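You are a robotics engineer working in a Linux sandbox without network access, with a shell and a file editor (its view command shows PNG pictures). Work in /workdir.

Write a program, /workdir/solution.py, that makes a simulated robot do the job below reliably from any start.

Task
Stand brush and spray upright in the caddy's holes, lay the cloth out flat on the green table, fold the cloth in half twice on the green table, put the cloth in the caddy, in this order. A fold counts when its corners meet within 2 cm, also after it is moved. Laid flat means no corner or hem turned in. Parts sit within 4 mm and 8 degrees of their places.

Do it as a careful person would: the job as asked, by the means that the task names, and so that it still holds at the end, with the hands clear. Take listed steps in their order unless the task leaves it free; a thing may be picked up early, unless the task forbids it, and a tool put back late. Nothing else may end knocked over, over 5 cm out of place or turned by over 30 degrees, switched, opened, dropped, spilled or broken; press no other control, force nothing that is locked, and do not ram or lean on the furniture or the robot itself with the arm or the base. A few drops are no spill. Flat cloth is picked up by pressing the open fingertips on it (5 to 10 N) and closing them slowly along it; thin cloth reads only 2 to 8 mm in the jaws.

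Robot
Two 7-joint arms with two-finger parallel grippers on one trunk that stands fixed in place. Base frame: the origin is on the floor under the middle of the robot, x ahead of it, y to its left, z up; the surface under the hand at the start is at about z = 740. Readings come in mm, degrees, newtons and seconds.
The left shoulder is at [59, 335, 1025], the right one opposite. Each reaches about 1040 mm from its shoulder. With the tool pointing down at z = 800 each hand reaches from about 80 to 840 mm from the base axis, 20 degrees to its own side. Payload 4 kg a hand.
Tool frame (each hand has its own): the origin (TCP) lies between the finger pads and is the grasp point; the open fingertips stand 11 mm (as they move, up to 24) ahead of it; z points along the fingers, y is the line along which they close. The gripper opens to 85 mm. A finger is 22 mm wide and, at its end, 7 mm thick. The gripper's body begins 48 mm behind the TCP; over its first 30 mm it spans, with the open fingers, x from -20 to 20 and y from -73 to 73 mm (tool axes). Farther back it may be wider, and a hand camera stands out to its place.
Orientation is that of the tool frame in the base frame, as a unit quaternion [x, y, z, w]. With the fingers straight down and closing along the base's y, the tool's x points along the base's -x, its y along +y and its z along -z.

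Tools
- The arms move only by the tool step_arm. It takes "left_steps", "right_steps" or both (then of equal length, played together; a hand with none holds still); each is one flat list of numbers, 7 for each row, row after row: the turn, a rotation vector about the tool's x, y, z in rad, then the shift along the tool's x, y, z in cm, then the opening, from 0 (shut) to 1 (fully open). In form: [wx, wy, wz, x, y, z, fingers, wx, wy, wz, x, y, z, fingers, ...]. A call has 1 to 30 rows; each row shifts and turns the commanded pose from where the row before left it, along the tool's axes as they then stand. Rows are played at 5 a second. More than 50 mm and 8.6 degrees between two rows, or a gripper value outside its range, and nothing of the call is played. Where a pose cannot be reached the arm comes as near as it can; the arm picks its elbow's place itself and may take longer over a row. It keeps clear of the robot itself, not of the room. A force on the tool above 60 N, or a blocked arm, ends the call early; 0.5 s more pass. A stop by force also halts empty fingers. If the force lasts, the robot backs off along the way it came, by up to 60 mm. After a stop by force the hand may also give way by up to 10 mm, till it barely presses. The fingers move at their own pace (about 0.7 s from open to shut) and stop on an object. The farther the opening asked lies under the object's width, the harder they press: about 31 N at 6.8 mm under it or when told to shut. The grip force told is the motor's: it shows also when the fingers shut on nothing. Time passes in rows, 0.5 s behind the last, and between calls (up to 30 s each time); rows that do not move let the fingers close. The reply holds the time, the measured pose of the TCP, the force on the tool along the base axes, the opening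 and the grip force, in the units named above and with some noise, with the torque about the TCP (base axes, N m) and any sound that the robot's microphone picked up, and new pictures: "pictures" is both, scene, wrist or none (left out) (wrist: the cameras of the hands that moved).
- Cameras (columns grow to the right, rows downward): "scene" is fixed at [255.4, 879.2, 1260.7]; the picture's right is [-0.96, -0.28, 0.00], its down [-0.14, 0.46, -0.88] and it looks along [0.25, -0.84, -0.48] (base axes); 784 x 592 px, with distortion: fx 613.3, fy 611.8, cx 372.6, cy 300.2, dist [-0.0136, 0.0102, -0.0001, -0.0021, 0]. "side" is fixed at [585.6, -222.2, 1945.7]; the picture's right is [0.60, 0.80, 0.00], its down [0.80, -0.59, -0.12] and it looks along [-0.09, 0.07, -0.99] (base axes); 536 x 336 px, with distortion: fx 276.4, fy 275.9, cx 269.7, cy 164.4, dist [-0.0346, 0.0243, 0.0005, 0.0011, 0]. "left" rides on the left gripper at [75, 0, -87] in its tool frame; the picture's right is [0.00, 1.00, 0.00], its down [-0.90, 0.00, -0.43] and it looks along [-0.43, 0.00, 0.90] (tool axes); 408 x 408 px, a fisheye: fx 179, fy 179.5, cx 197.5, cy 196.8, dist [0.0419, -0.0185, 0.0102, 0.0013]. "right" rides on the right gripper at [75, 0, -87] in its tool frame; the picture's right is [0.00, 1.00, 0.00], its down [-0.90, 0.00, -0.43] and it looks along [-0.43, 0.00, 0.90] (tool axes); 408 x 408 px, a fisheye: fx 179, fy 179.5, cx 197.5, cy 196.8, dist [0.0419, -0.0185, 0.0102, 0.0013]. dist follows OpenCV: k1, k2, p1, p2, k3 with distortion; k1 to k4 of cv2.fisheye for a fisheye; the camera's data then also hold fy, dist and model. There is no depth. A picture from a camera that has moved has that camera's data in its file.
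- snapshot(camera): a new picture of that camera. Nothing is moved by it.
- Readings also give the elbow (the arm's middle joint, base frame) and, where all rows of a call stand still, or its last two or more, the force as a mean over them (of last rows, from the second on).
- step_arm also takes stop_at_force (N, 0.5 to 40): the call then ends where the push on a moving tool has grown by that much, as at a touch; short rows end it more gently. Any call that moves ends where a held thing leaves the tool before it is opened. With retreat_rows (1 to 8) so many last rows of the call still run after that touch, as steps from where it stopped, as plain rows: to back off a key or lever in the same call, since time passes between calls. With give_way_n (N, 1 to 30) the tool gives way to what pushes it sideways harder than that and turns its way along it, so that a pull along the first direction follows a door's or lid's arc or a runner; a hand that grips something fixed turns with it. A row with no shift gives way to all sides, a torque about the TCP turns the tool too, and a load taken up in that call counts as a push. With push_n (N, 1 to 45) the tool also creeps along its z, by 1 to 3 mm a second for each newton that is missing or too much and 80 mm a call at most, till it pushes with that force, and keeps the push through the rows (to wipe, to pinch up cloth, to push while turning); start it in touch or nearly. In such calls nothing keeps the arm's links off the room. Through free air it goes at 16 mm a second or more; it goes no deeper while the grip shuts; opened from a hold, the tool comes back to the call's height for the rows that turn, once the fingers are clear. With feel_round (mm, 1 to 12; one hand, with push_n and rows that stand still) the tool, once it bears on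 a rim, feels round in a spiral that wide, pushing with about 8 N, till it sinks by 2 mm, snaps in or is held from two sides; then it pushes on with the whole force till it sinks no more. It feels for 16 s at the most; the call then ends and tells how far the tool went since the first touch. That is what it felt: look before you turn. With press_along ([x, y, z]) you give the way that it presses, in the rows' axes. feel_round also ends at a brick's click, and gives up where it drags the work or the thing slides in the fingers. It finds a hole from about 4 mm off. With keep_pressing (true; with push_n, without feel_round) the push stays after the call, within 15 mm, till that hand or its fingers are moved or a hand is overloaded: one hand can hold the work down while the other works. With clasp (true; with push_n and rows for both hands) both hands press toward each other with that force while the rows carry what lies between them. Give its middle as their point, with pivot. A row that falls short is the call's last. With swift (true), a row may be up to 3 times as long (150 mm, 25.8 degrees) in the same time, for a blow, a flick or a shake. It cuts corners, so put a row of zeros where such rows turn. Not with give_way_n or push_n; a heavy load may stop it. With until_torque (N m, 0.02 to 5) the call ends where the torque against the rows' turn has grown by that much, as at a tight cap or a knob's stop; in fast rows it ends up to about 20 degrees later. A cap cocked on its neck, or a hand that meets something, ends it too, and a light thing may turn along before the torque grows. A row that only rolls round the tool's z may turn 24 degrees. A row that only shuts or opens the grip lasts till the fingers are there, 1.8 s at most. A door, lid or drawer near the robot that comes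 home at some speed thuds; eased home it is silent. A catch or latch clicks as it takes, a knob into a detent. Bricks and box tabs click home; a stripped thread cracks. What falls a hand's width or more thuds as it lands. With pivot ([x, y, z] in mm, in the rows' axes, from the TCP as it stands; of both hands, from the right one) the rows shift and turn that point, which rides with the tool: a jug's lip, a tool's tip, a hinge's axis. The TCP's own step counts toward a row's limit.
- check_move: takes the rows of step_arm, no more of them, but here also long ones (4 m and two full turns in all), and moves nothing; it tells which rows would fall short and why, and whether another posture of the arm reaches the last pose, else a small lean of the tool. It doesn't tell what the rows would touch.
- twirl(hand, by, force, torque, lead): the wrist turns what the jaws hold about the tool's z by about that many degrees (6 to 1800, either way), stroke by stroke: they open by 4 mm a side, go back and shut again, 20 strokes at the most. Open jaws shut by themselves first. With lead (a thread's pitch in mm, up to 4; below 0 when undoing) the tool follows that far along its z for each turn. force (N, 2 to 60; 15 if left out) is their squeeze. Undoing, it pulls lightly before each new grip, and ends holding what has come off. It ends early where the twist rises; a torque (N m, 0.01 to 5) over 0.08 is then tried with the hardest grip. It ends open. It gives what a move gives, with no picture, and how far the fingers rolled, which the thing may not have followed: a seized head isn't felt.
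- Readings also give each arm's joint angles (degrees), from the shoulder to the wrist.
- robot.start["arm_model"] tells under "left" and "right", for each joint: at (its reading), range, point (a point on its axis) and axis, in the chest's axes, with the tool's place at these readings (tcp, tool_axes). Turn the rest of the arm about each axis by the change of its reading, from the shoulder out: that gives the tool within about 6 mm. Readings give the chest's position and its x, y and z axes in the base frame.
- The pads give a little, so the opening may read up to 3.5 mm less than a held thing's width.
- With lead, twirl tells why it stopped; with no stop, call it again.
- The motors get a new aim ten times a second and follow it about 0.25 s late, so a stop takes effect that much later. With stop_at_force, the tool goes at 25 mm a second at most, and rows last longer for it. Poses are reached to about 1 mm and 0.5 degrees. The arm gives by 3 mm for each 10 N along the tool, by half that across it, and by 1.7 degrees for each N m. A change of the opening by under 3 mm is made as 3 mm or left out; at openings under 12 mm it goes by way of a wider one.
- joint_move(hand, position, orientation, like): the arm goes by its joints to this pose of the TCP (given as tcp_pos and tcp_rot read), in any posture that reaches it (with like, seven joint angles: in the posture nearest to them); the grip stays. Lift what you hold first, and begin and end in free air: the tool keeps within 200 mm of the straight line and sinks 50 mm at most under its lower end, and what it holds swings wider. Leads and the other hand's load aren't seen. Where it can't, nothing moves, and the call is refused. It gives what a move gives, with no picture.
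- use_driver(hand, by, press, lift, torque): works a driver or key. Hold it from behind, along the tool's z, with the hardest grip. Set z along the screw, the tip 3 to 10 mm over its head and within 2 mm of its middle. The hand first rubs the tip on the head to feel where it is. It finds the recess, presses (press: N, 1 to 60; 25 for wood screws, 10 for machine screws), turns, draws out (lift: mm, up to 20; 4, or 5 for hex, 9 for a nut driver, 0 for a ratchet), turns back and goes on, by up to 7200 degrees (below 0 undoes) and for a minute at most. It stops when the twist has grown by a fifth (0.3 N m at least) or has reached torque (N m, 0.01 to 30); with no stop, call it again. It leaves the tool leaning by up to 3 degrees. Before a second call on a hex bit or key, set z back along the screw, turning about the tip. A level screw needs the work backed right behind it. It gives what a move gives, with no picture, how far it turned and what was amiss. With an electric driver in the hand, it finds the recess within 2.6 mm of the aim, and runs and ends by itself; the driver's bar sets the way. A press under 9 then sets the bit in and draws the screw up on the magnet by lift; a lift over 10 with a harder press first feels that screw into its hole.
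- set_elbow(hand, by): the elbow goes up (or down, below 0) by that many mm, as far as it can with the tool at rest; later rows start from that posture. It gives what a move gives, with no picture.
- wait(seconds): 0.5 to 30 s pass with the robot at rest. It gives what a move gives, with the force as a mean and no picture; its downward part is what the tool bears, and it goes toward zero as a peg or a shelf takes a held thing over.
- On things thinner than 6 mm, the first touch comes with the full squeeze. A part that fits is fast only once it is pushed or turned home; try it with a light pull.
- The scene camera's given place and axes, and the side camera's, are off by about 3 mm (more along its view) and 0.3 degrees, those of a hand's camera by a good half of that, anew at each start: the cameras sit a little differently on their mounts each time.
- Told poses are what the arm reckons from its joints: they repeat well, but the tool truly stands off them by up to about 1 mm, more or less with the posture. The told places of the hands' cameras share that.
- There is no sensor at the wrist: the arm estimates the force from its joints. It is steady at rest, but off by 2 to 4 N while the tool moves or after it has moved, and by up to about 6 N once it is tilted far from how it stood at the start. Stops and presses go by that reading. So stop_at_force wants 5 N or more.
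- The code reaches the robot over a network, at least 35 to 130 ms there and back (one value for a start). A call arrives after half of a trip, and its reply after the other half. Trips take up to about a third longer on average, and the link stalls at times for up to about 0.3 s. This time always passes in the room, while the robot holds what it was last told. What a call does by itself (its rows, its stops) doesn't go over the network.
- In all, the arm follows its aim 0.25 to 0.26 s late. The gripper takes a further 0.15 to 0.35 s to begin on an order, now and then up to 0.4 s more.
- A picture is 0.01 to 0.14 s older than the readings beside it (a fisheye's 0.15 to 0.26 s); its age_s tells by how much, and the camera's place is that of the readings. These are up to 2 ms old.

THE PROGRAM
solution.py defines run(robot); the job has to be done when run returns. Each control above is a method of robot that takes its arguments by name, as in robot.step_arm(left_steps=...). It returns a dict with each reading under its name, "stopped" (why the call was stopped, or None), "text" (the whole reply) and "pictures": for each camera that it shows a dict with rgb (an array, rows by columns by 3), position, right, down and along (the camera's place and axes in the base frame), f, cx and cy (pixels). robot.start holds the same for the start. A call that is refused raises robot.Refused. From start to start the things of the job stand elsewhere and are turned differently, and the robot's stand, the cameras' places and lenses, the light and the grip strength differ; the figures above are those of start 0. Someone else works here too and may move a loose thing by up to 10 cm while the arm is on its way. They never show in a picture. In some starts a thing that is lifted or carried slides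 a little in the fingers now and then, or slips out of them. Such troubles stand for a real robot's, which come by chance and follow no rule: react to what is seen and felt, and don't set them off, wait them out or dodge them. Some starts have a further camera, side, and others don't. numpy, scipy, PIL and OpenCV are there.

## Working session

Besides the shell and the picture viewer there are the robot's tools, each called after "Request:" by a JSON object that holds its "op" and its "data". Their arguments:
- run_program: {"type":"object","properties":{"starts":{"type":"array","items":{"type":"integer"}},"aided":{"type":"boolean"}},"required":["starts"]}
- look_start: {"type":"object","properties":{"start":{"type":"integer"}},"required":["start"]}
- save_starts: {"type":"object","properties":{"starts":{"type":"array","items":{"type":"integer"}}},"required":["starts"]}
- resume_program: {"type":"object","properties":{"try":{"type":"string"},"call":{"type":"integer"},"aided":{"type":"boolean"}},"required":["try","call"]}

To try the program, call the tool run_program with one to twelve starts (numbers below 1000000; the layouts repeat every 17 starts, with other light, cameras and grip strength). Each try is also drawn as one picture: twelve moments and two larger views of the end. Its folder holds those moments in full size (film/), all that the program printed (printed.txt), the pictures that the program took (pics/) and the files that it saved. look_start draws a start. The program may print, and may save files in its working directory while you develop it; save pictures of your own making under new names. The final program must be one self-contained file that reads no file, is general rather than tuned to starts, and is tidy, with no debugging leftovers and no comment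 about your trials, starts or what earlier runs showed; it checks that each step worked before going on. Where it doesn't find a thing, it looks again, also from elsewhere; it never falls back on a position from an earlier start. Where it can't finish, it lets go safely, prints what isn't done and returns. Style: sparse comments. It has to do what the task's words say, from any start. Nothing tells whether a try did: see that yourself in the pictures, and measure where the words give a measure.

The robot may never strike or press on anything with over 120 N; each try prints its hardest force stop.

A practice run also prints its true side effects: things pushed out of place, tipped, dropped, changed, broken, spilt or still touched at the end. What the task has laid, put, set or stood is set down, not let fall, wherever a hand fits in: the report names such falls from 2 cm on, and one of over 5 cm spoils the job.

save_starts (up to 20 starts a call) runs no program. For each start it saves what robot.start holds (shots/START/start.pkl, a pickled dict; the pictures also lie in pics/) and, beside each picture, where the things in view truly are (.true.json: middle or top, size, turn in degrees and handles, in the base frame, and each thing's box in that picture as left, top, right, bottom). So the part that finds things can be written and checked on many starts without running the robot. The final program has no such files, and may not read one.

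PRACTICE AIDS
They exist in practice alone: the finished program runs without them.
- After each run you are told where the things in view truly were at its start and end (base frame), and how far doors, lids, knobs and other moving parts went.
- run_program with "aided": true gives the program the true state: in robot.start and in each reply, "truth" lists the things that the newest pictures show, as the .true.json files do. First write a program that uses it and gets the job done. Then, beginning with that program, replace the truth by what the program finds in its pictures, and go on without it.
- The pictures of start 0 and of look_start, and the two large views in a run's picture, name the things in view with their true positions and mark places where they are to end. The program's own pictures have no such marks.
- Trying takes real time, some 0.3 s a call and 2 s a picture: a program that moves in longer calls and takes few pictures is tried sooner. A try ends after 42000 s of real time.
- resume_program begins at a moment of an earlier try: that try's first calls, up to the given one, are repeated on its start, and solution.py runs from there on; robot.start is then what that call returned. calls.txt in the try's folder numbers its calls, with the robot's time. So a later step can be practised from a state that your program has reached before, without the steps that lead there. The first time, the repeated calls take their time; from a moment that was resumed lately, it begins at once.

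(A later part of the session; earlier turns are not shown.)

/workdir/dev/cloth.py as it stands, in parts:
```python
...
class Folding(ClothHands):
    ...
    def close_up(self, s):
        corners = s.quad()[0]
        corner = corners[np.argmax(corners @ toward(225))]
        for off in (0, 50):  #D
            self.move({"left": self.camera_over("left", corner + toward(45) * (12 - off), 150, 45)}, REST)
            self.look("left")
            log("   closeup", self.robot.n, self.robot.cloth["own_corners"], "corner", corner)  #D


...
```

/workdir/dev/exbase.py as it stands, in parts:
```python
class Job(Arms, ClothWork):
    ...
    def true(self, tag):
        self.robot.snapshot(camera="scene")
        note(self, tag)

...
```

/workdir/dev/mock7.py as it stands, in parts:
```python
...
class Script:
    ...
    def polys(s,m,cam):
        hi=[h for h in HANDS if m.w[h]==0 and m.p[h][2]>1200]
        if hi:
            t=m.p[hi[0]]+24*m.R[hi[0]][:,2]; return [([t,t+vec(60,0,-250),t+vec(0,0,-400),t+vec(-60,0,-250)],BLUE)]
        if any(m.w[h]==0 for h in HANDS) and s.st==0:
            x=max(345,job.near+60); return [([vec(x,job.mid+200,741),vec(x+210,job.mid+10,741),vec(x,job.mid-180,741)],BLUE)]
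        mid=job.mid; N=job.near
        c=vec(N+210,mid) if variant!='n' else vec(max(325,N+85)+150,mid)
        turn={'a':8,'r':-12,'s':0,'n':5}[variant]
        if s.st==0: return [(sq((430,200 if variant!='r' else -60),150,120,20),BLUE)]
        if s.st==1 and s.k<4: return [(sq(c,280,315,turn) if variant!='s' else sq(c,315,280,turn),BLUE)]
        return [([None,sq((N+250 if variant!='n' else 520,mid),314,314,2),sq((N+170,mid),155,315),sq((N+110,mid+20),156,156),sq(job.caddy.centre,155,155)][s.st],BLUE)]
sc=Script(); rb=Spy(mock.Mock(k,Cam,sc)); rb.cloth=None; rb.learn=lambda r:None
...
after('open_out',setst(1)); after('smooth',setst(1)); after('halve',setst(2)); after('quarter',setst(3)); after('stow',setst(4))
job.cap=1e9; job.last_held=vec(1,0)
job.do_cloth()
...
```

```bash
cd /workdir/dev; cat mock.py offline.py; ls ../runs/031_start76/pics | head -20; ls ../runs/031_start76/pics | wc -l
```

```text
"""Kinematic stand-in for the robot, to catch coding errors and unreachable poses before a real try."""
import pickle, sys, os, math, numpy as np, cv2
from scipy.spatial.transform import Rotation as Rot
HANDS = ("left", "right")


class Arm:
    def __init__(s, m):
        s.m = {k: np.array(v, float) for k, v in m.items()}
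        s.q = s.m["at"].copy()

    def fk(s, q):
        R, t, pts, axs = np.eye(3), np.array([0, 0, 1024.7]), [], []
        for i in range(7):
            p, a = s.m["point"][i], s.m["axis"][i]
            pts.append(R @ p + t); axs.append(R @ a)
            Ri = Rot.from_rotvec(a / np.linalg.norm(a) * math.radians(q[i] - s.m["at"][i])).as_matrix()
            t = t + R @ (p - Ri @ p); R = R @ Ri
        return R @ s.m["tcp"] + t, R @ s.m["tool_axes"].T, np.array(pts), np.array(axs)

    def go(s, p, R):
        for it in range(40):
            P, Q, pts, axs = s.fk(s.q)
            e = np.r_[p - P, 300 * Rot.from_matrix(R @ Q.T).as_rotvec()]
            if np.abs(e).max() < 0.3: break
            J = np.r_[np.cross(axs, P - pts).T, 300 * axs.T]
            lo, hi = s.m["range"].T
            free = np.where(np.minimum(s.q - lo, hi - s.q) < 8, 0.1, 1.0)
            Jw = J * free
            dq = free * (Jw.T @ np.linalg.solve(Jw @ Jw.T + 30 * np.eye(6), e))
            s.q = np.clip(s.q + np.degrees(dq) / max(1, np.abs(np.degrees(dq)).max() / 6), lo, hi)
        s.pts = np.array([pts[1], pts[3], pts[5], P - 60 * Q[:, 2]])
        return np.linalg.norm(e[:3]), np.degrees(np.linalg.norm(e[3:]) / 300)


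def gap(a, b):
    t = np.linspace(0, 1, 15)[:, None]
    A = np.concatenate([a[i] + (a[i + 1] - a[i]) * t for i in range(3)]); B = np.concatenate([b[i] + (b[i + 1] - b[i]) * t for i in range(3)])
    return np.linalg.norm(A[:, None] - B, axis=2).min() - 92


class Mock:
    class Refused(Exception): pass

    def __init__(s, k, Cam, script):
        s.start = pickle.load(open(f"/workdir/shots/{k}/start.pkl", "rb"))
        s.Cam, s.script, s.t, s.n = Cam, script, 0, 0
        s.arm = {h: Arm(s.start["arm_model"][h]) for h in HANDS}
        s.p = {h: np.array(s.start[h + "_tcp_pos"], float) for h in HANDS}
        s.R = {h: Rot.from_quat(s.start[h + "_tcp_rot"]).as_matrix() for h in HANDS}
        s.w = {h: 85.0 for h in HANDS}
        for h in HANDS: s.arm[h].go(s.p[h], s.R[h])
        s.truth = None

    def reply(s, text=""):
        r = {"time": round(s.t, 1), "stopped": None, "text": text, "pictures": {}, "truth": s.truth}
        for h in HANDS:
            r.update({h + "_tcp_pos": s.p[h].round(1).tolist(), h + "_tcp_rot": Rot.from_matrix(s.R[h]).as_quat().tolist(), h + "_force": [0, 0, 0], h + "_torque": [0, 0, 0],
                      h + "_width": round(max(s.w[h], s.script.held(s, h)), 1), h + "_grasp_force": 20, h + "_joint angles": s.arm[h].q.tolist()})
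        return r

    def step_arm(s, left_steps=None, right_steps=None, **o):
        rows = {h: np.reshape(x, (-1, 7)) for h, x in zip(HANDS, (left_steps, right_steps)) if x is not None}
        n = {len(x) for x in rows.values()}
        assert len(n) == 1 and 1 <= max(n) <= 30
        text = []
        for i in range(max(n)):
            for h, x in rows.items():
                k = 3 if o.get("swift") else 1
                assert np.linalg.norm(x[i, 3:6]) <= 5 * k and np.linalg.norm(x[i, :3]) <= math.radians(8.6 * k) and 0 <= x[i, 6] <= 1, (h, i, x[i])
                s.p[h] = s.p[h] + s.R[h] @ x[i, 3:6] * 10
                s.R[h] = s.R[h] @ Rot.from_rotvec(x[i, :3]).as_matrix()
                s.w[h] = x[i, 6] * 85
                e = s.arm[h].go(s.p[h], s.R[h])
                if e[0] > 2 or e[1] > 1: text.append(f"MOCK {h} row {i} short {e[0]:.0f} mm {e[1]:.0f} deg")
            g = gap(s.arm["left"].pts, s.arm["right"].pts)
            if g < 25: text.append(f"MOCK row {i} arms gap {g:.0f}")
        s.t += max(n) * 0.2 + 0.6
        return s.reply("\n".join(text[:1] + text[1:][-1:]))

    def wait(s, seconds):
        s.t += seconds
        return s.reply()

    def snapshot(s, camera):
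        pic = dict(s.start["pictures"][camera])
        if camera in HANDS:
            R = s.R[camera]
            pic.update(position=s.p[camera] + R @ [75, 0, -87], right=R @ [0, 1, 0], down=R @ [-0.9, 0, -0.43], along=R @ [-0.43, 0, 0.9])
            cam = s.Cam(pic)
            im = np.full((408, 408, 3), (150, 185, 155), np.uint8)
            for poly, colour in s.script.polys(s, cam):
                poly = np.array(poly, float)
                pts = np.concatenate([a + (b - a) * np.linspace(0, 1, 30)[:, None] for a, b in zip(poly, np.roll(poly, -1, 0))])
                cv2.fillPoly(im, [np.round(cam.project(pts) * 16).astype(np.int32)], colour, cv2.LINE_AA, 4)
            pic["rgb"] = im
        r = s.reply(); r["pictures"] = {camera: pic}
        return r
import json,glob,sys,os,pickle
for f in ('base','motion','geom','shape','see'): exec(open(f'/workdir/dev/{f}.py').read())
np.set_printoptions(precision=1, suppress=True, linewidth=200)
def loadcam(png):
    d=json.load(open(png[:-4]+'.json')); d['rgb']=cv2.imread(png)[...,::-1]; return Cam(d)
def truth(s):
    T={}
    for f in glob.glob(f'/workdir/shots/{s}/pics/*.true.json'):
        for t in json.load(open(f))['things']:
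            if 'centre' in t or t['name']!='caddy': T[t['name']]=t
    return T
def pic_of(d,call):
    snaps=[int(l.split()[0]) for l in open(d+'/calls.txt') if l.strip().endswith('snapshot')]
    pics=[p for p in sorted(glob.glob(d+'/pics/*.png'),key=lambda p:int(os.path.basename(p).split('_')[0])) if not os.path.basename(p).startswith('000')]
    return pics[snaps.index(call)]
import re
def surveys(d,tags='first|end\\d|relay-?1|wipe|halve|quarter|stow'):
    """(number, tag, cam, box, true corners, open) of each survey in a run folder"""
    L=open(d+'/log.txt').read()
    e=[int(x) for x in re.search(r'table \((.*?)\)',L).group(1).split(',')]
    snaps=[int(l.split()[0]) for l in open(d+'/calls.txt') if l.strip().endswith('snapshot')]
    pics=[p for p in sorted(glob.glob(d+'/pics/*.png'),key=lambda p:int(os.path.basename(p).split('_')[0])) if not os.path.basename(p).startswith('000')]
    for m in re.finditer(r'== (\d+) (%s) call=(\d+) .*true (\[.*\]\]) top (\S+) open (\S+)'%tags,L):
        k=max(i for i,x in enumerate(snaps) if x<=int(m.group(3)))
        yield m.group(1),m.group(2),pics[k-1],(e[0]-40,e[1],e[2],e[3]+40),np.array(eval(m.group(4)),float),float(m.group(6))
000_left.json
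000_left.png
000_right.json
000_right.png
000_scene.json
000_scene.png
000_side.json
000_side.png
005_right.json
005_right.png
006_left.json
006_left.png
007_scene.json
007_scene.png
009_right.json
009_right.png
013_right.json
013_right.png
016_right.json
016_right.png
120
```

```bash
cd /workdir; sed -i 's/job.cap=1e9;/job.cap=1e9; job.redo=0;/; s/sq((N+110,mid+20),156,156)/sq((N+150,mid+20),156,156)/' dev/mock7.py; sed -i 's/log("   closeup", self.robot.n, self.robot.cloth\["own_corners"\]/log("   closeup", self.robot.n, self.robot.cloth and self.robot.cloth["own_corners"]/' dev/cloth.py; ./mk.sh base.py motion.py geom.py shape.py see.py hang.py dbg.py hands.py items.py cloth.py job.py; python3 - <<'EOF'
import json,glob
for k in range(17):
    TT={t['name']:t for f in glob.glob(f'/workdir/shots/{k}/pics/*.true.json') for t in json.load(open(f))['things']}
    print(k,TT['green table']['top'],end='; ')
EOF
echo; for k in 0 5 11 1; do python3 dev/mock7.py $k a 3 2>&1 | tail -12 | cut -c1-200; done
```

```text
ok
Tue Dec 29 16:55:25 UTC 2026
0 [535.0, -40.0, 740.0]; 1 [585.0, 10.0, 740.0]; 2 [535.0, -40.0, 740.0]; 3 [585.0, -40.0, 740.0]; 4 [585.0, -40.0, 740.0]; 5 [535.0, -140.0, 740.0]; 6 [535.0, -40.0, 740.0]; 7 [585.0, -40.0, 740.0]; 8 [535.0, -40.0, 740.0]; 9 [535.0, -40.0, 740.0]; 10 [535.0, -40.0, 740.0]; 11 [635.0, -90.0, 740.0]; 12 [535.0, -40.0, 740.0]; 13 [585.0, -90.0, 740.0]; 14 [535.0, -90.0, 740.0]; 15 [535.0, 10.0, 740.0]; 16 [585.0, -90.0, 740.0]; 
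table [535.0, -40.0, 740.0] t 213.2
first hang tent wipe relay-1 wipe halve quarter packet stow end4 
table [535.0, -140.0, 740.0] t 212.6
first hang tent wipe relay-1 wipe halve quarter packet stow end4 
table [635.0, -90.0, 740.0] t 215.4
first hang tent wipe relay-1 wipe halve quarter       #91 t=162.8  MOCK left row 5 short 5 mm 1 deg MOCK right row 5 short 16 mm 4 deg
      #92 t=166.8  MOCK left row 0 short 16 mm 3 deg MOCK left row 1 short 7 mm 1 deg
packet stow JOINT MOVE left [-56.  15. -69. 100.  15.  74. -76.] JOINT MOVE right [-58.  17. -72. 100.  17.  75. -79.] end4 
table [585.0, 10.0, 740.0] t 211.4
first hang tent wipe relay-1 wipe halve quarter packet stow JOINT MOVE right [-115.  -19. -100.  100.  -19.   77.  -42.] end4 
```

Request:
{"op": "run_program", "data": {"starts": [77,78,79,80,81,82,83,84,85,86,87,88], "aided": true}}

```text
start 77: the program ran to its end; ended at 775 s after 387 calls; force stops 0; side effects: none; picture: runs/037_start77/film.png
truly, at the start (base frame, mm): dusting brush middle [640.0, -180.0, 797.0], turned 11.0 degrees; screen spray middle [553.0, -385.0, 796.0], turned 91.0 degrees; cloth middle [441.0, 186.0, 758.0], its own corners [[492.0, 68.0, 743.0], [455.0, 154.0, 741.0], [356.0, 226.0, 745.0], [345.0, 202.0, 741.0]], 22% lying open; green table top [535.0, -40.0, 740.0], turned -90.0 degrees; caddy top [345.0, -330.0, 744.0], turned -90.0 degrees; caddy middle [370.0, -330.0, 757.0], turned -90.0 degrees
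truly, at the end (base frame, mm): dusting brush middle [478.0, -291.0, 801.0], turned 12.0 degrees; screen spray middle [478.0, -371.0, 800.0], turned 91.0 degrees; cloth middle [347.0, -330.0, 750.0], its own corners [[275.0, -414.0, 749.0], [318.0, -414.0, 750.0], [271.0, -390.0, 745.0], [271.0, -405.0, 749.0]], 26% lying open; green table top [535.0, -40.0, 740.0], turned -90.0 degrees; caddy top [345.0, -330.0, 744.0], turned -90.0 degrees; caddy middle [370.0, -330.0, 757.0], turned -90.0 degrees

start 78: the program ran to its end; ended at 794 s after 357 calls; force stops 0; side effects: none; picture: runs/037_start78/film.png
truly, at the start (base frame, mm): dusting brush middle [632.0, -329.0, 797.0], turned -90.0 degrees; screen spray middle [585.0, -254.0, 796.0], turned 87.0 degrees; cloth middle [387.0, 200.0, 759.0], its own corners [[480.0, 146.0, 742.0], [399.0, 171.0, 741.0], [281.0, 215.0, 741.0], [454.0, 185.0, 768.0]], 19% lying open; green table top [535.0, -40.0, 740.0], turned -90.0 degrees; caddy top [345.0, -330.0, 744.0], turned -90.0 degrees; caddy middle [370.0, -330.0, 757.0], turned -90.0 degrees
truly, at the end (base frame, mm): dusting brush middle [478.0, -290.0, 801.0], turned -90.0 degrees; screen spray middle [478.0, -369.0, 800.0], turned 117.0 degrees; cloth middle [346.0, -322.0, 750.0], its own corners [[283.0, -406.0, 750.0], [285.0, -403.0, 748.0], [264.0, -391.0, 746.0], [270.0, -396.0, 751.0]], 26% lying open; green table top [535.0, -40.0, 740.0], turned -90.0 degrees; caddy top [345.0, -330.0, 744.0], turned -90.0 degrees; caddy middle [370.0, -330.0, 757.0], turned -90.0 degrees

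start 79: the program ran to its end; ended at 830 s after 416 calls; force stops 0; side effects: none; picture: runs/037_start79/film.png
truly, at the start (base frame, mm): dusting brush middle [723.0, -473.0, 797.0], turned -79.0 degrees; screen spray middle [576.0, -160.0, 796.0], turned 149.0 degrees; cloth middle [518.0, 238.0, 762.0], its own corners [[616.0, 194.0, 743.0], [528.0, 211.0, 741.0], [440.0, 223.0, 745.0], [588.0, 198.0, 758.0]], 19% lying open; green table top [635.0, -90.0, 740.0], turned -90.0 degrees; caddy top [445.0, -380.0, 744.0], turned -90.0 degrees; caddy middle [470.0, -380.0, 757.0], turned -90.0 degrees
truly, at the end (base frame, mm): dusting brush middle [578.0, -340.0, 801.0], turned -79.0 degrees; screen spray middle [579.0, -420.0, 800.0], turned 149.0 degrees; cloth middle [444.0, -379.0, 750.0], its own corners [[361.0, -445.0, 745.0], [419.0, -450.0, 745.0], [374.0, -458.0, 751.0], [362.0, -449.0, 748.0]], 25% lying open; green table top [635.0, -90.0, 740.0], turned -90.0 degrees; caddy top [445.0, -380.0, 744.0], turned -90.0 degrees; caddy middle [470.0, -380.0, 757.0], turned -90.0 degrees
Stopped, as the brush is not to be seen. Not done: the last check.

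start 80: the program ran to its end; ended at 708 s after 331 calls; force stops 0; side effects: none; picture: runs/037_start80/film.png
truly, at the start (base frame, mm): dusting brush middle [755.0, -210.0, 797.0], turned 45.0 degrees; screen spray middle [604.0, -255.0, 796.0], turned 133.0 degrees; cloth middle [339.0, 197.0, 759.0], its own corners [[433.0, 142.0, 741.0], [361.0, 154.0, 741.0], [239.0, 211.0, 745.0], [413.0, 182.0, 767.0]], 20% lying open; green table top [535.0, -40.0, 740.0], turned -90.0 degrees; caddy top [345.0, -330.0, 744.0], turned -90.0 degrees; spam tile middle [500.0, -798.0, 811.0], turned -90.0 degrees; fake review tile middle [425.0, -829.0, 789.0], turned -90.0 degrees; caddy middle [370.0, -330.0, 757.0], turned -90.0 degrees; complaint tile middle [500.0, -860.0, 811.0], turned -90.0 degrees
truly, at the end (base frame, mm): dusting brush middle [477.0, -290.0, 801.0], turned 5.0 degrees; screen spray middle [478.0, -370.0, 800.0], turned 133.0 degrees; cloth middle [347.0, -330.0, 753.0], its own corners [[279.0, -401.0, 746.0], [278.0, -388.0, 757.0], [258.0, -384.0, 750.0], [286.0, -426.0, 746.0]], 27% lying open; green table top [535.0, -40.0, 740.0], turned -90.0 degrees; caddy top [345.0, -330.0, 744.0], turned -90.0 degrees; caddy middle [370.0, -330.0, 757.0], turned -90.0 degrees
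Stopped, as cap. Not done: lay the cloth out flat; fold the cloth in half; fold the cloth a second time; put the cloth in the caddy.

start 81: the program ran to its end; ended at 649 s after 308 calls; force stops 0; side effects: none; picture: runs/037_start81/film.png
truly, at the start (base frame, mm): dusting brush middle [662.0, -247.0, 797.0], turned 139.0 degrees; screen spray middle [769.0, -431.0, 796.0], turned -50.0 degrees; cloth middle [489.0, 192.0, 760.0], its own corners [[577.0, 162.0, 741.0], [493.0, 193.0, 741.0], [431.0, 148.0, 741.0], [575.0, 160.0, 743.0]], 18% lying open; green table top [585.0, -90.0, 740.0], turned -90.0 degrees; caddy top [395.0, -380.0, 744.0], turned -90.0 degrees; fake review tile middle [475.0, -879.0, 789.0], turned -90.0 degrees; spam tile middle [550.0, -848.0, 811.0], turned -90.0 degrees; complaint tile middle [550.0, -910.0, 811.0], turned -90.0 degrees; spam tile middle [475.0, -941.0, 789.0], turned -90.0 degrees; fake review tile middle [550.0, -972.0, 811.0], turned -90.0 degrees; complaint tile middle [475.0, -1003.0, 789.0], turned -90.0 degrees; caddy middle [420.0, -380.0, 757.0], turned -90.0 degrees
truly, at the end (base frame, mm): dusting brush middle [527.0, -341.0, 801.0], turned 140.0 degrees; screen spray middle [526.0, -421.0, 800.0], turned -5.0 degrees; cloth middle [412.0, 1.0, 743.0], its own corners [[357.0, 168.0, 742.0], [327.0, 146.0, 743.0], [349.0, -166.0, 741.0], [335.0, -147.0, 745.0]], 51% lying open; green table top [585.0, -90.0, 740.0], turned -90.0 degrees; caddy top [395.0, -380.0, 744.0], turned -90.0 degrees; caddy middle [420.0, -380.0, 757.0], turned -90.0 degrees
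Stopped, as cap. Not done: lay the cloth out flat; fold the cloth in half; fold the cloth a second time; put the cloth in the caddy.

start 82: the program ran to its end; ended at 733 s after 345 calls; force stops 0; side effects: none; picture: runs/037_start82/film.png
truly, at the start (base frame, mm): dusting brush middle [618.0, -302.0, 797.0], turned -117.0 degrees; screen spray middle [629.0, -483.0, 796.0], turned 160.0 degrees; cloth middle [357.0, 169.0, 758.0], its own corners [[446.0, 123.0, 741.0], [355.0, 143.0, 741.0], [292.0, 143.0, 749.0], [425.0, 87.0, 741.0]], 21% lying open; green table top [535.0, -90.0, 740.0], turned -90.0 degrees; caddy top [345.0, -380.0, 744.0], turned -90.0 degrees; caddy middle [370.0, -380.0, 757.0], turned -90.0 degrees; spam tile middle [500.0, -848.0, 811.0], turned -90.0 degrees; fake review tile middle [425.0, -879.0, 789.0], turned -90.0 degrees
truly, at the end (base frame, mm): dusting brush middle [479.0, -340.0, 801.0], turned -117.0 degrees; screen spray middle [478.0, -420.0, 800.0], turned 160.0 degrees; cloth middle [350.0, -375.0, 751.0], its own corners [[278.0, -456.0, 748.0], [277.0, -455.0, 745.0], [281.0, -458.0, 748.0], [269.0, -425.0, 754.0]], 26% lying open; green table top [535.0, -90.0, 740.0], turned -90.0 degrees; caddy top [346.0, -380.0, 744.0], turned -90.0 degrees; caddy middle [371.0, -380.0, 757.0], turned -90.0 degrees
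truly, parts that move: door lever turns from 0 (shut) to 40 (open) degrees: -0 at the start, -0 to -0 on the way, -0 at the end

start 83: the program ran to its end; ended at 687 s after 323 calls; force stops 0; side effects: none; picture: runs/037_start83/film.png
truly, at the start (base frame, mm): dusting brush middle [623.0, -337.0, 797.0], turned 111.0 degrees; screen spray middle [591.0, -193.0, 796.0], turned 148.0 degrees; cloth middle [383.0, 268.0, 760.0], its own corners [[466.0, 196.0, 741.0], [393.0, 218.0, 741.0], [302.0, 306.0, 741.0], [442.0, 239.0, 767.0]], 18% lying open; green table top [535.0, 10.0, 740.0], turned -90.0 degrees; caddy top [345.0, -280.0, 744.0], turned -90.0 degrees; caddy middle [370.0, -280.0, 757.0], turned -90.0 degrees
truly, at the end (base frame, mm): dusting brush middle [478.0, -241.0, 801.0], turned 111.0 degrees; screen spray middle [478.0, -320.0, 800.0], turned 147.0 degrees; cloth middle [400.0, 45.0, 745.0], its own corners [[240.0, 191.0, 748.0], [532.0, 201.0, 741.0], [541.0, -103.0, 741.0], [293.0, -69.0, 741.0]], 81% lying open; green table top [535.0, 10.0, 740.0], turned -90.0 degrees; caddy top [345.0, -281.0, 744.0], turned -90.0 degrees; caddy middle [370.0, -281.0, 757.0], turned -90.0 degrees
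Stopped, as cap. Not done: lay the cloth out flat; fold the cloth in half; fold the cloth a second time; put the cloth in the caddy.

start 84: the program ran to its end; ended at 690 s after 320 calls; force stops 0; side effects: none; picture: runs/037_start84/film.png
truly, at the start (base frame, mm): dusting brush middle [644.0, -338.0, 797.0], turned 18.0 degrees; screen spray middle [710.0, -269.0, 796.0], turned -138.0 degrees; cloth middle [408.0, 136.0, 763.0], its own corners [[513.0, 99.0, 741.0], [435.0, 92.0, 742.0], [324.0, 124.0, 745.0], [481.0, 103.0, 762.0]], 19% lying open; green table top [585.0, -90.0, 740.0], turned -90.0 degrees; caddy top [395.0, -380.0, 744.0], turned -90.0 degrees; caddy middle [420.0, -380.0, 757.0], turned -90.0 degrees
truly, at the end (base frame, mm): dusting brush middle [528.0, -338.0, 801.0], turned 19.0 degrees; screen spray middle [528.0, -420.0, 800.0], turned -139.0 degrees; cloth middle [477.0, 6.0, 746.0], its own corners [[598.0, 125.0, 747.0], [582.0, -171.0, 745.0], [300.0, -111.0, 741.0], [442.0, 99.0, 745.0]], 76% lying open; green table top [585.0, -90.0, 740.0], turned -90.0 degrees; caddy top [395.0, -379.0, 744.0], turned -90.0 degrees; caddy middle [420.0, -379.0, 757.0], turned -90.0 degrees
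truly, parts that move: door lever turns from 0 (shut) to 40 (open) degrees: -0 at the start, -0 to -0 on the way, -0 at the end
Stopped, as cap. Not done: lay the cloth out flat; fold the cloth in half; fold the cloth a second time; put the cloth in the caddy.

start 85: the program ran to its end; ended at 667 s after 310 calls; force stops 0; side effects: none; picture: runs/037_start85/film.png
truly, at the start (base frame, mm): dusting brush middle [624.0, -362.0, 797.0], turned -32.0 degrees; screen spray middle [603.0, -174.0, 796.0], turned -44.0 degrees; cloth middle [433.0, 192.0, 757.0], its own corners [[493.0, 80.0, 741.0], [447.0, 157.0, 741.0], [358.0, 249.0, 741.0], [337.0, 211.0, 741.0]], 23% lying open; green table top [535.0, -40.0, 740.0], turned -90.0 degrees; caddy top [345.0, -330.0, 744.0], turned -90.0 degrees; caddy middle [370.0, -330.0, 757.0], turned -90.0 degrees
truly, at the end (base frame, mm): dusting brush middle [478.0, -291.0, 801.0], turned -31.0 degrees; screen spray middle [479.0, -371.0, 800.0], turned -43.0 degrees; cloth middle [400.0, 13.0, 746.0], its own corners [[522.0, -150.0, 756.0], [543.0, 152.0, 744.0], [350.0, 128.0, 741.0], [241.0, -118.0, 741.0]], 79% lying open; green table top [535.0, -40.0, 740.0], turned -90.0 degrees; caddy top [345.0, -330.0, 744.0], turned -90.0 degrees; caddy middle [370.0, -330.0, 757.0], turned -90.0 degrees
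Stopped, as cap. Not done: lay the cloth out flat; fold the cloth in half; fold the cloth a second time; put the cloth in the caddy.

start 86: the program ran to its end; ended at 674 s after 314 calls; force stops 0; side effects: none; picture: runs/037_start86/film.png
truly, at the start (base frame, mm): dusting brush middle [650.0, -321.0, 797.0], turned 13.0 degrees; screen spray middle [537.0, -112.0, 796.0], turned 64.0 degrees; cloth middle [494.0, 246.0, 760.0], its own corners [[580.0, 186.0, 743.0], [504.0, 200.0, 741.0], [405.0, 323.0, 741.0], [544.0, 233.0, 783.0]], 16% lying open; green table top [585.0, 10.0, 740.0], turned -90.0 degrees; caddy top [395.0, -280.0, 744.0], turned -90.0 degrees; spam tile middle [550.0, -748.0, 811.0], turned -90.0 degrees; fake review tile middle [475.0, -779.0, 789.0], turned -90.0 degrees; complaint tile middle [550.0, -810.0, 811.0], turned -90.0 degrees; spam tile middle [475.0, -841.0, 789.0], turned -90.0 degrees; fake review tile middle [550.0, -872.0, 811.0], turned -90.0 degrees; complaint tile middle [475.0, -903.0, 789.0], turned -90.0 degrees; spam tile middle [550.0, -934.0, 811.0], turned -90.0 degrees; leaflet middle [764.0, -835.0, 873.0], turned -90.0 degrees; caddy middle [420.0, -280.0, 757.0], turned -90.0 degrees
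truly, at the end (base frame, mm): dusting brush middle [527.0, -240.0, 801.0], turned 13.0 degrees; screen spray middle [527.0, -320.0, 800.0], turned 65.0 degrees; cloth middle [454.0, 52.0, 745.0], its own corners [[301.0, 210.0, 741.0], [319.0, -103.0, 741.0], [584.0, -82.0, 742.0], [585.0, 197.0, 741.0]], 82% lying open; green table top [585.0, 10.0, 740.0], turned -90.0 degrees; caddy top [395.0, -280.0, 744.0], turned -90.0 degrees; caddy middle [420.0, -280.0, 757.0], turned -90.0 degrees
Stopped, as cap. Not done: lay the cloth out flat; fold the cloth in half; fold the cloth a second time; put the cloth in the caddy.

start 87: the program ran to its end; ended at 709 s after 367 calls; force stops 0; side effects: none; picture: runs/037_start87/film.png
truly, at the start (base frame, mm): dusting brush middle [691.0, -322.0, 797.0], turned 106.0 degrees; screen spray middle [584.0, -273.0, 796.0], turned -128.0 degrees; cloth middle [497.0, 200.0, 756.0], its own corners [[593.0, 173.0, 742.0], [503.0, 159.0, 741.0], [396.0, 245.0, 741.0], [568.0, 209.0, 741.0]], 18% lying open; green table top [535.0, -40.0, 740.0], turned -90.0 degrees; caddy top [345.0, -330.0, 744.0], turned -90.0 degrees; spam tile middle [500.0, -798.0, 811.0], turned -90.0 degrees; fake review tile middle [425.0, -829.0, 789.0], turned -90.0 degrees; complaint tile middle [500.0, -860.0, 811.0], turned -90.0 degrees; spam tile middle [425.0, -891.0, 789.0], turned -90.0 degrees; fake review tile middle [500.0, -922.0, 811.0], turned -90.0 degrees; complaint tile middle [425.0, -953.0, 789.0], turned -90.0 degrees; spam tile middle [500.0, -984.0, 811.0], turned -90.0 degrees; caddy middle [370.0, -330.0, 757.0], turned -90.0 degrees; leaflet middle [714.0, -885.0, 873.0], turned -90.0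 degrees
truly, at the end (base frame, mm): dusting brush middle [479.0, -290.0, 801.0], turned 98.0 degrees; screen spray middle [479.0, -369.0, 800.0], turned -99.0 degrees; cloth middle [356.0, -3.0, 747.0], its own corners [[264.0, -99.0, 741.0], [298.0, -58.0, 741.0], [298.0, -44.0, 741.0], [287.0, -103.0, 742.0]], 29% lying open; green table top [535.0, -40.0, 740.0], turned -90.0 degrees; caddy top [346.0, -330.0, 744.0], turned -90.0 degrees; caddy middle [371.0, -330.0, 757.0], turned -90.0 degrees
Stopped, as cap. Not done: lay the cloth out flat; fold the cloth in half; fold the cloth a second time; put the cloth in the caddy.

start 88: the program ran to its end; ended at 670 s after 300 calls; force stops 0; side effects: none; picture: runs/037_start88/film.png
truly, at the start (base frame, mm): dusting brush middle [554.0, -159.0, 797.0], turned 125.0 degrees; screen spray middle [685.0, -392.0, 796.0], turned 85.0 degrees; cloth middle [442.0, 191.0, 757.0], its own corners [[510.0, 79.0, 742.0], [457.0, 149.0, 741.0], [359.0, 208.0, 741.0], [352.0, 239.0, 741.0]], 23% lying open; green table top [585.0, -40.0, 740.0], turned -90.0 degrees; caddy top [395.0, -330.0, 744.0], turned -90.0 degrees; fake review tile middle [475.0, -829.0, 789.0], turned -90.0 degrees; spam tile middle [550.0, -798.0, 811.0], turned -90.0 degrees; caddy middle [420.0, -330.0, 757.0], turned -90.0 degrees
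truly, at the end (base frame, mm): dusting brush middle [527.0, -290.0, 801.0], turned 124.0 degrees; screen spray middle [528.0, -371.0, 800.0], turned 83.0 degrees; cloth middle [402.0, 38.0, 746.0], its own corners [[326.0, -38.0, 743.0], [343.0, -49.0, 741.0], [297.0, 12.0, 741.0], [296.0, 14.0, 748.0]], 28% lying open; green table top [585.0, -40.0, 740.0], turned -90.0 degrees; caddy top [395.0, -330.0, 744.0], turned -90.0 degrees; caddy middle [420.0, -330.0, 757.0], turned -90.0 degrees
Stopped, as cap. Not done: lay the cloth out flat; fold the cloth in half; fold the cloth a second time; put the cloth in the caddy.
```

```bash
cd /workdir; python3 b3.py 037 77 78 79 80 81 82 | grep -v '^ *$' | sed 's/grips {.*//; s/closeup [^A]*//' | cut -c1-200
```

```text
## 77 
 A0.22 st33 03first#36 weak 3.5:4 w2.7:21 04hang t300 05tent#57 06hang t368 07tent#69 08hang t342 09tent#81 weak 5.1:2 w2.4:23 t243
 A0.81 st34 33,51,29|4,9,36 B6 10wipe 51@-1
 A0.96 st13 12,-1,8|4,6,10 B8 11wipe 16@43
 A0.98 st7 0,3,5|0,2,3 B8 12wipe 16@-46
 A0.96 st8 2,8,4|2,9,4 B9 13wipe 21@-136
 A0.97 st6 0,6,4|3,7,1 14wipe 18@133
 A0.95 st7 0,10,6|4,9,0 camera [ 1.1 -0.1] true [-2.2 -3.7]
 A0.96 st6 1,8,7|4,8,1 15halve#135 w2.4:24/2.4:24 span 280.4 280.4 <hhung 319>
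 A0.49 st5 [153, 156, 310, 321] gaps[6, 25] 16quarter#149 
 A0.49 st6 [154, 159, 309, 314] gaps[5, 25] 17quarter#160 
 A0.50 st9 [152, 156, 312, 317] gaps[5, 25] 18quarter#165 
 A0.25 st11 [153, 157, 158, 158] gaps[4, 14, 16, 18, 20, 22] 19packet#179 !#180 stops so far: 2 
 A0.80 st14 22,31,27|47,31,27 B7 24wipe 47@89 !#224 stops so far: 2 !#225 stops so far: 2 !#226 stops so far: 2 !#227 stops so far: 2 !#228 stops so far: 2
 A0.82 st14 22,25,10|54,30,23 25relay1#230 !#231 stops so far: 2 !#232 stops so far: 2 !#233 stops so far: 2 !#234 stops so far: 2 !#235 stops so far: 2 !#236 stops so far: 2 w3.2:23/2.4:23 !#237 stop
 A0.82 st10 52,54,49|0,1,3 26wipe 52@0 !#244 stops so far: 2 !#245 stops so far: 2 !#246 stops so far: 2 !#247 stops so far: 2 !#248 stops so far: 2
 A0.95 st5 sk22 1,13,34|2,2,-2 27wipe 34@2 !#251 stops so far: 2 !#252 stops so far: 2 !#253 stops so far: 2 !#254 stops so far: 2 !#255 stops so far: 2
 A0.97 st11 2,5,18|3,3,-5 28wipe 23@48 !#258 stops so far: 2 !#259 stops so far: 2 !#260 stops so far: 2 !#261 stops so far: 2 !#262 stops so far: 2
 A0.93 st14 9,10,26|7,13,3 29wipe 26@3 !#265 stops so far: 2 !#266 stops so far: 2 !#267 stops so far: 2 !#268 stops so far: 2 !#269 stops so far: 2
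 A0.94 st19 8,9,26|9,10,0 30relay1#271 !#272 stops so far: 2 !#273 stops so far: 2 !#274 stops so far: 2 !#275 stops so far: 2 !#276 stops so far: 2 weak 3.2:3 !#277 stops so far: 2 w9.7:23/2.4:17 !#2
 A0.92 st19 45,16,12|8,3,-4 31wipe 45@0 !#285 stops so far: 2 !#286 stops so far: 2 !#287 stops so far: 2 !#288 stops so far: 2 !#289 stops so far: 2
 A0.95 st7 sk20 2,9,17|13,5,0 32wipe 27@48 !#292 stops so far: 2 !#293 stops so far: 2 !#294 stops so far: 2 !#295 stops so far: 2 !#296 stops so far: 2
 A0.97 st7 sk20 -1,8,-2|8,6,1 33wipe 26@-40 !#299 stops so far: 2 !#300 stops so far: 2 !#301 stops so far: 2 !#302 stops so far: 2 !#303 stops so far: 2
 A0.94 st7 6,12,3|10,11,5 34wipe 24@-132 !#306 stops so far: 2 !#307 stops so far: 2 !#308 stops so far: 2 !#309 stops so far: 2 !#310 stops so far: 2
 A0.97 st8 2,6,-3|9,5,-2 35wipe 18@-41 !#313 stops so far: 2 !#314 stops so far: 2 !#315 stops so far: 2 !#316 stops so far: 2 !#317 stops so far: 2
 A0.95 st7 4,9,1|11,9,5 36wipe 20@47 !#320 stops so far: 2 !#321 stops so far: 2 !#322 stops so far: 2 !#323 stops so far: 2 !#324 stops so far: 2
 A0.97 st7 0,6,-2|8,6,2 37wipe 23@138 !#327 stops so far: 2 !#328 stops so far: 2 !#329 stops so far: 2 !#330 stops so far: 2 !#331 stops so far: 2
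 A0.95 st8 4,11,2|9,7,2 38halve#333 !#334 stops so far: 2 !#336 stops so far: 2 !#337 stops so far: 2 !#338 stops so far: 2 !#339 stops so far: 2 !#340 stops so far: 2 weak 5.9:4 !#341 stops so far: 2
 A0.49 st14 [145, 167, 308, 315] gaps[29, 29] 39quarter#348 
 A0.26 st10 [151, 156, 157, 164] gaps[3, 20, 23, 23, 23, 38] 40packet#363 !#364 stops so far: 2 
 A0.25 st10 [152, 154, 156, 162] gaps[10, 16, 25, 43, 48, 53] 42end4#385 in hole? brush 0.39 ([478.0, -291.0, 801.0], 0) in hole? spray 0.65 ([478.0, -371.0, 800.0], 0) !#387 stops so far: 2 end real 
## 78 
 A0.17 03first#36 w4.8:27 04hang 05hang t348 06tent#63 07hang t371 08tent#75 w2.0:27 t269
 A0.85 st30 19,35,31|6,13,26 09wipe 31@-9
 A0.88 st28 20,32,5|6,14,27 10wipe 20@-4
 A0.89 st31 5,29,8|8,12,25 11wipe 29@-5
 A0.90 st28 7,28,7|7,11,25 12relay-1#109 w2.8:27/6.5:13
 A0.84 st16 52,42,32|7,4,7 13wipe 52@179
 A0.92 st9 5,18,31|7,5,5 14wipe 31@-179
 A0.97 st4 6,3,4|4,5,5 camera [1.3 2.4] true [2.2 2.2]
 A0.96 st3 8,5,5|5,6,7 15halve#140 w2.5:28/2.5:28 span 284.7 287.0 <hhung 334>
 A0.51 st16 [151, 166, 312, 313] gaps[18, 35] 16first#154 weak 3.5:2 w2.8:27 17hang 18hang 19hang 20hang
 A0.16 21first#202 w3.2:28 22hang 23hang t324 24tent#228 25hang t350 26tent#240 w2.5:28 t269
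 A0.80 st28 74,55,23|41,4,14 B33 27relay1#253 w2.5:28/2.8:27
 A0.92 st29 sk26 15,6,19|43,9,11 B35 28relay1#266 w2.5:27/2.5:28
 A0.88 st11 43,30,35|12,4,9 29wipe 43@-1
 A0.95 st6 4,5,22|16,5,6 30wipe 22@0
 A0.96 st4 6,3,3|12,6,4 31halve#292 w2.5:28/2.0:28 span 282.7 287.0 <hhung 318>
 A0.48 st6 [151, 156, 315, 315] gaps[5, 11] 32quarter#306 
 A0.47 st5 [150, 155, 308, 309] gaps[6, 10] 33quarter#318 
 A0.25 st9 [156, 156, 158, 164] gaps[7, 7, 17, 19, 21, 23] 34packet#333 
 A0.26 st13 [143, 152, 160, 169] gaps[4, 9, 16, 17, 24, 25] 36end4#355 in hole? brush 0.34 ([478.0, -290.0, 801.0], 0) in hole? spray 0.65 ([478.0, -369.0, 800.0], 0) end real 6674.09 t 793.50 done 6
## 79 
 A0.18 03first#39 w3.2:10 04hang t361 05tent#56 w0.0:4 06hang t320 07tent#74 08hang t398 09tent#86 10hang t348 11tent#98 w1.5:22 t270
 A0.77 st33 21,48,123|7,20,44 B41 12wipe 123@-11
 A0.86 st31 27,29,43|2,8,36 B36 13wipe 43@-13
 A0.87 st29 24,31,50|2,7,26 B34 14wipe 31@-9
 A0.92 st30 sk48 12,3,45|0,8,23 B29 15first#132 weak 2.7:5 w2.4:22 16hang t374 17tent#150 18hang t325 19tent#162 20hang t367 21tent#174 22hang t348 23tent#186 w2.0:22 t239
 A0.71 st41 98,76,16|12,33,39 B11 24wipe 98@1
 A0.74 st41 28,64,18|31,39,44 25wipe 64@2
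 A0.86 st13 26,4,10|32,33,22 26wipe 26@-2
 A0.90 st11 8,13,13|35,20,11 27wipe 35@93
 A0.93 st11 sk20 19,11,10|4,10,15 28wipe 26@46
 A0.95 st4 7,8,7|3,10,7 29wipe 13@-44
 A0.95 st6 sk20 9,10,3|4,11,5 30wipe 26@-132
 A0.91 st6 11,15,8|13,16,8 31wipe 15@2
 A0.94 st9 6,5,5|8,18,5 32wipe 18@-89
 A0.95 st4 8,10,6|4,4,4 camera [-0.3  2.6] true [-1.3  2.4]
 A0.95 st4 8,12,7|5,4,5 33halve#267 weak 4.1:5 w2.4:23/2.4:15 span 283.9 287.0 <hhung 317>
 A0.49 st5 [155, 157, 312, 321] gaps[11, 11] 34quarter#282 
 A0.25 st7 [140, 151, 160, 169] gaps[4, 5, 7, 18, 20, 21] 35packet#298 
 A0.24 st7 [138, 150, 157, 166] gaps[4, 5, 7, 18, 20, 21] 37packet#320 
 A0.24 st7 [138, 150, 159, 167] gaps[4, 5, 7, 17, 20, 21] 39packet#339 
 A0.24 st7 [138, 150, 158, 167] gaps[4, 5, 7, 17, 20, 21] 41packet#360 
 A0.25 st7 [145, 157, 157, 159] gaps[5, 15, 19, 46, 57, 58] 43end4#382 in hole? brush 0.18 ([578.0, -340.0, 801.0], 0) in hole? brush 0.25 ([578.0, -340.0, 801.0], 0) in hole? brush 0.21 ([578.0, -340
## 80 
 A0.19 03first#39 w4.5:26 04hang 05hang t357 06tent#65 w2.6:27 t253
 A0.76 st24 40,65,100|8,3,16 07relay-1#78 w2.6:26/2.6:26
 A0.81 st8 68,55,51|-6,2,1 08wipe 68@178
 A0.98 st4 1,6,10|-2,0,4 camera [ 0.3 -0.8] true [0.  0.4]
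 A0.97 st4 2,6,11|-3,1,6 09halve#102 w2.6:26/2.6:27 span 288.7 288.7 <hhung 322>
 A0.50 st3 [154, 158, 318, 320] gaps[4, 6] 10quarter#116 
 A0.25 st3 [155, 158, 158, 165] gaps[7, 7, 8, 11, 12, 18] 11packet#130 
 A0.24 st20 [122, 138, 153, 180] 17first#181 w1.9:15 18hang t355 19tent#198 w2.6:26 t264
 A0.73 st20 23,37,37|94,54,18 20wipe 94@94
 A0.75 st18 24,34,29|88,53,17 21wipe 53@-84
 A0.81 st21 13,18,18|88,39,13 22wipe 39@-84
 A0.84 st40 12,17,15|94,12,13 B9 23first#232 w2.6:26 24hang t369 25tent#249 w2.6:26 t258
 A0.90 st9 33,28,19|4,3,15 26wipe 33@4
 A0.96 st7 -1,8,19|6,4,11 27wipe 19@5
 A0.97 st4 4,7,3|8,5,4 28halve#276 weak 3.2:3 w2.6:25/2.6:26 span 285.4 285.4 <hhung 315>
 A0.48 st8 [144, 158, 309, 316] gaps[7, 10] 29quarter#291 
 A0.25 st16 [153, 153, 155, 161] gaps[9, 13, 17, 18, 30, 31] 30packet#305 
 A0.26 st24 [136, 151, 164, 166] gaps[17, 22, 26, 27, 40, 51] 32end0#330 TROUBLE cap end real 5990.71 t 708.20 done 2
## 81 
 A0.18 03first#36 weak 6.3:9 w5.6:20 04hang 05hang !#63 left , : row 6 (row 6: joint 6 at its end ; short by 19.0 mm and 0.0 degrees)
 A0.21 st31 06first#66 w7.7:19 07hang 08hang 09hang t349 10tent#101 w2.4:21 t241
 A0.66 st34 44,81,77|58,32,38 B13 11wipe 77@8
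 A0.77 st25 9,30,43|55,37,36 B10 12wipe 43@14
 A0.82 st23 20,22,19|60,30,28 B10 13wipe 60@-85
 A0.84 st27 12,23,18|51,23,34 B12 14wipe 51@-85
 A0.84 st28 9,22,20|48,23,35 B13 15relay1#142 weak 3.5:1 w2.4:21/2.4:20 JM
 A0.89 st15 23,21,42|8,8,2 16wipe 42@-4
 A0.93 st17 sk34 14,11,27|10,7,1 17wipe 27@-4
 A0.90 st21 sk48 12,14,36|16,13,2 B10 18relay1#171 weak 2.8:7 w10.1:20/2.4:16
 A0.81 st20 60,58,19|14,5,-1 19wipe 60@3
 A0.91 st26 sk19 3,23,19|13,5,7 20wipe 19@6
 A0.95 st6 sk22 7,7,3|13,8,6 21wipe 28@-41
 A0.94 st7 7,13,3|8,12,6 22wipe 20@47
 A0.95 st6 6,10,2|8,10,3 camera [ 1.7 -1.5] true [ 0.6 -1.1]
 A0.95 st6 7,11,4|9,11,3 23halve#217 w2.4:20/2.8:19 span 279.2 279.2 <hhung 320>
 A0.47 st8 [139, 149, 312, 319] gaps[9, 19] 24quarter#231 
 A0.45 st11 [130, 151, 290, 316] gaps[9, 22] 25first#243 w2.4:21 26hang 27hang t315 28tent#266 w2.4:21 t269
 A0.92 st14 13,11,30|6,10,16 29wipe 30@-1
 A0.95 st8 10,6,13|8,11,8 30wipe 13@-1
 A0.95 st6 9,5,11|8,10,8 31halve#293 w2.4:20/10.5:20 span 278.3 278.3 <hhung 330>
 A0.50 st17 [140, 163, 312, 313] gaps[24, 37] 32end0#307 TROUBLE cap end real 5071.39 t 649.10 done 2
## 82 
 A0.20 03first#39 w2.8:41 04hang t338 05tent#56 w1.6:42 t247
 A0.36 st46 [102, 106, 311, 314] NOTWHOLE 06first#70 w2.4:41 07hang t360 08tent#87 09hang t313 10tent#99 11hang t348 12tent#111 13hang t336 14tent#123
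 A0.43 st112 [58, 116, 360, 411] 15first#127 weak 2.8:7 w2.4:30 16hang t327 17tent#145 18hang t340 19tent#157 w2.0:41 t239
 A0.82 st55 14,50,22|4,12,65 B21 20relay-1#170 w2.0:41/2.4:41
 A0.82 st19 40,55,52|7,8,4 21wipe 52@178
 A0.92 st21 30,19,2|10,5,4 22wipe 30@176
 A0.96 st3 9,7,5|4,6,5 camera [-0.   3.9] true [0.2 4.5]
 A0.95 st3 9,6,6|3,7,4 23halve#201 w2.4:41/2.0:41 span 282.4 287.0 <hhung 325>
 A0.49 st7 [153, 154, 310, 322] gaps[10, 16] 24quarter#215 
 A0.47 st9 [152, 153, 297, 310] gaps[7, 17] 25first#227 !#228 stops so far: 1 !#229 stops so far: 1 !#230 stops so far: 1 !#231 stops so far: 1 !#232 stops so far: 1 w2.0:42 !#233 stops so far: 1 !#23
 A0.79 st26 10,18,29|67,54,16 28wipe 67@-93 !#258 stops so far: 1 !#259 stops so far: 1 !#260 stops so far: 1 !#261 stops so far: 1 !#262 stops so far: 1
 A0.80 st32 11,18,30|69,56,9 B7 29relay1#264 !#265 stops so far: 1 !#266 stops so far: 1 !#267 stops so far: 1 !#268 stops so far: 1 !#269 stops so far: 1 w2.8:27/2.0:41 !#270 stops so far: 1 !#271 st
 A0.87 st7 42,39,36|9,4,6 30wipe 42@-2 !#277 stops so far: 1 !#278 stops so far: 1 !#279 stops so far: 1 !#280 stops so far: 1 !#281 stops so far: 1
 A0.94 st6 sk18 5,13,23|11,8,3 31wipe 23@-1 !#284 stops so far: 1 !#285 stops so far: 1 !#286 stops so far: 1 !#287 stops so far: 1 !#288 stops so far: 1
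 A0.96 st6 6,10,5|11,6,1 32halve#290 !#291 stops so far: 1 !#293 stops so far: 1 !#294 stops so far: 1 !#295 stops so far: 1 !#296 stops so far: 1 !#297 stops so far: 1 w2.0:41/2.4:41 span 283.4 287.0
 A0.47 st8 [145, 154, 310, 313] gaps[2, 18] 33quarter#304 
 A0.26 st8 [152, 156, 157, 166] gaps[8, 11, 16, 31, 36, 43] 34packet#318 !#319 stops so far: 1 
 A0.26 st9 [152, 152, 158, 166] gaps[3, 4, 6, 32, 33, 36] 36end4#343 in hole? brush 0.36 ([479.0, -340.0, 801.0], 0) in hole? spray 0.65 ([478.0, -420.0, 800.0], 0) !#345 stops so far: 1 end real 6112
```

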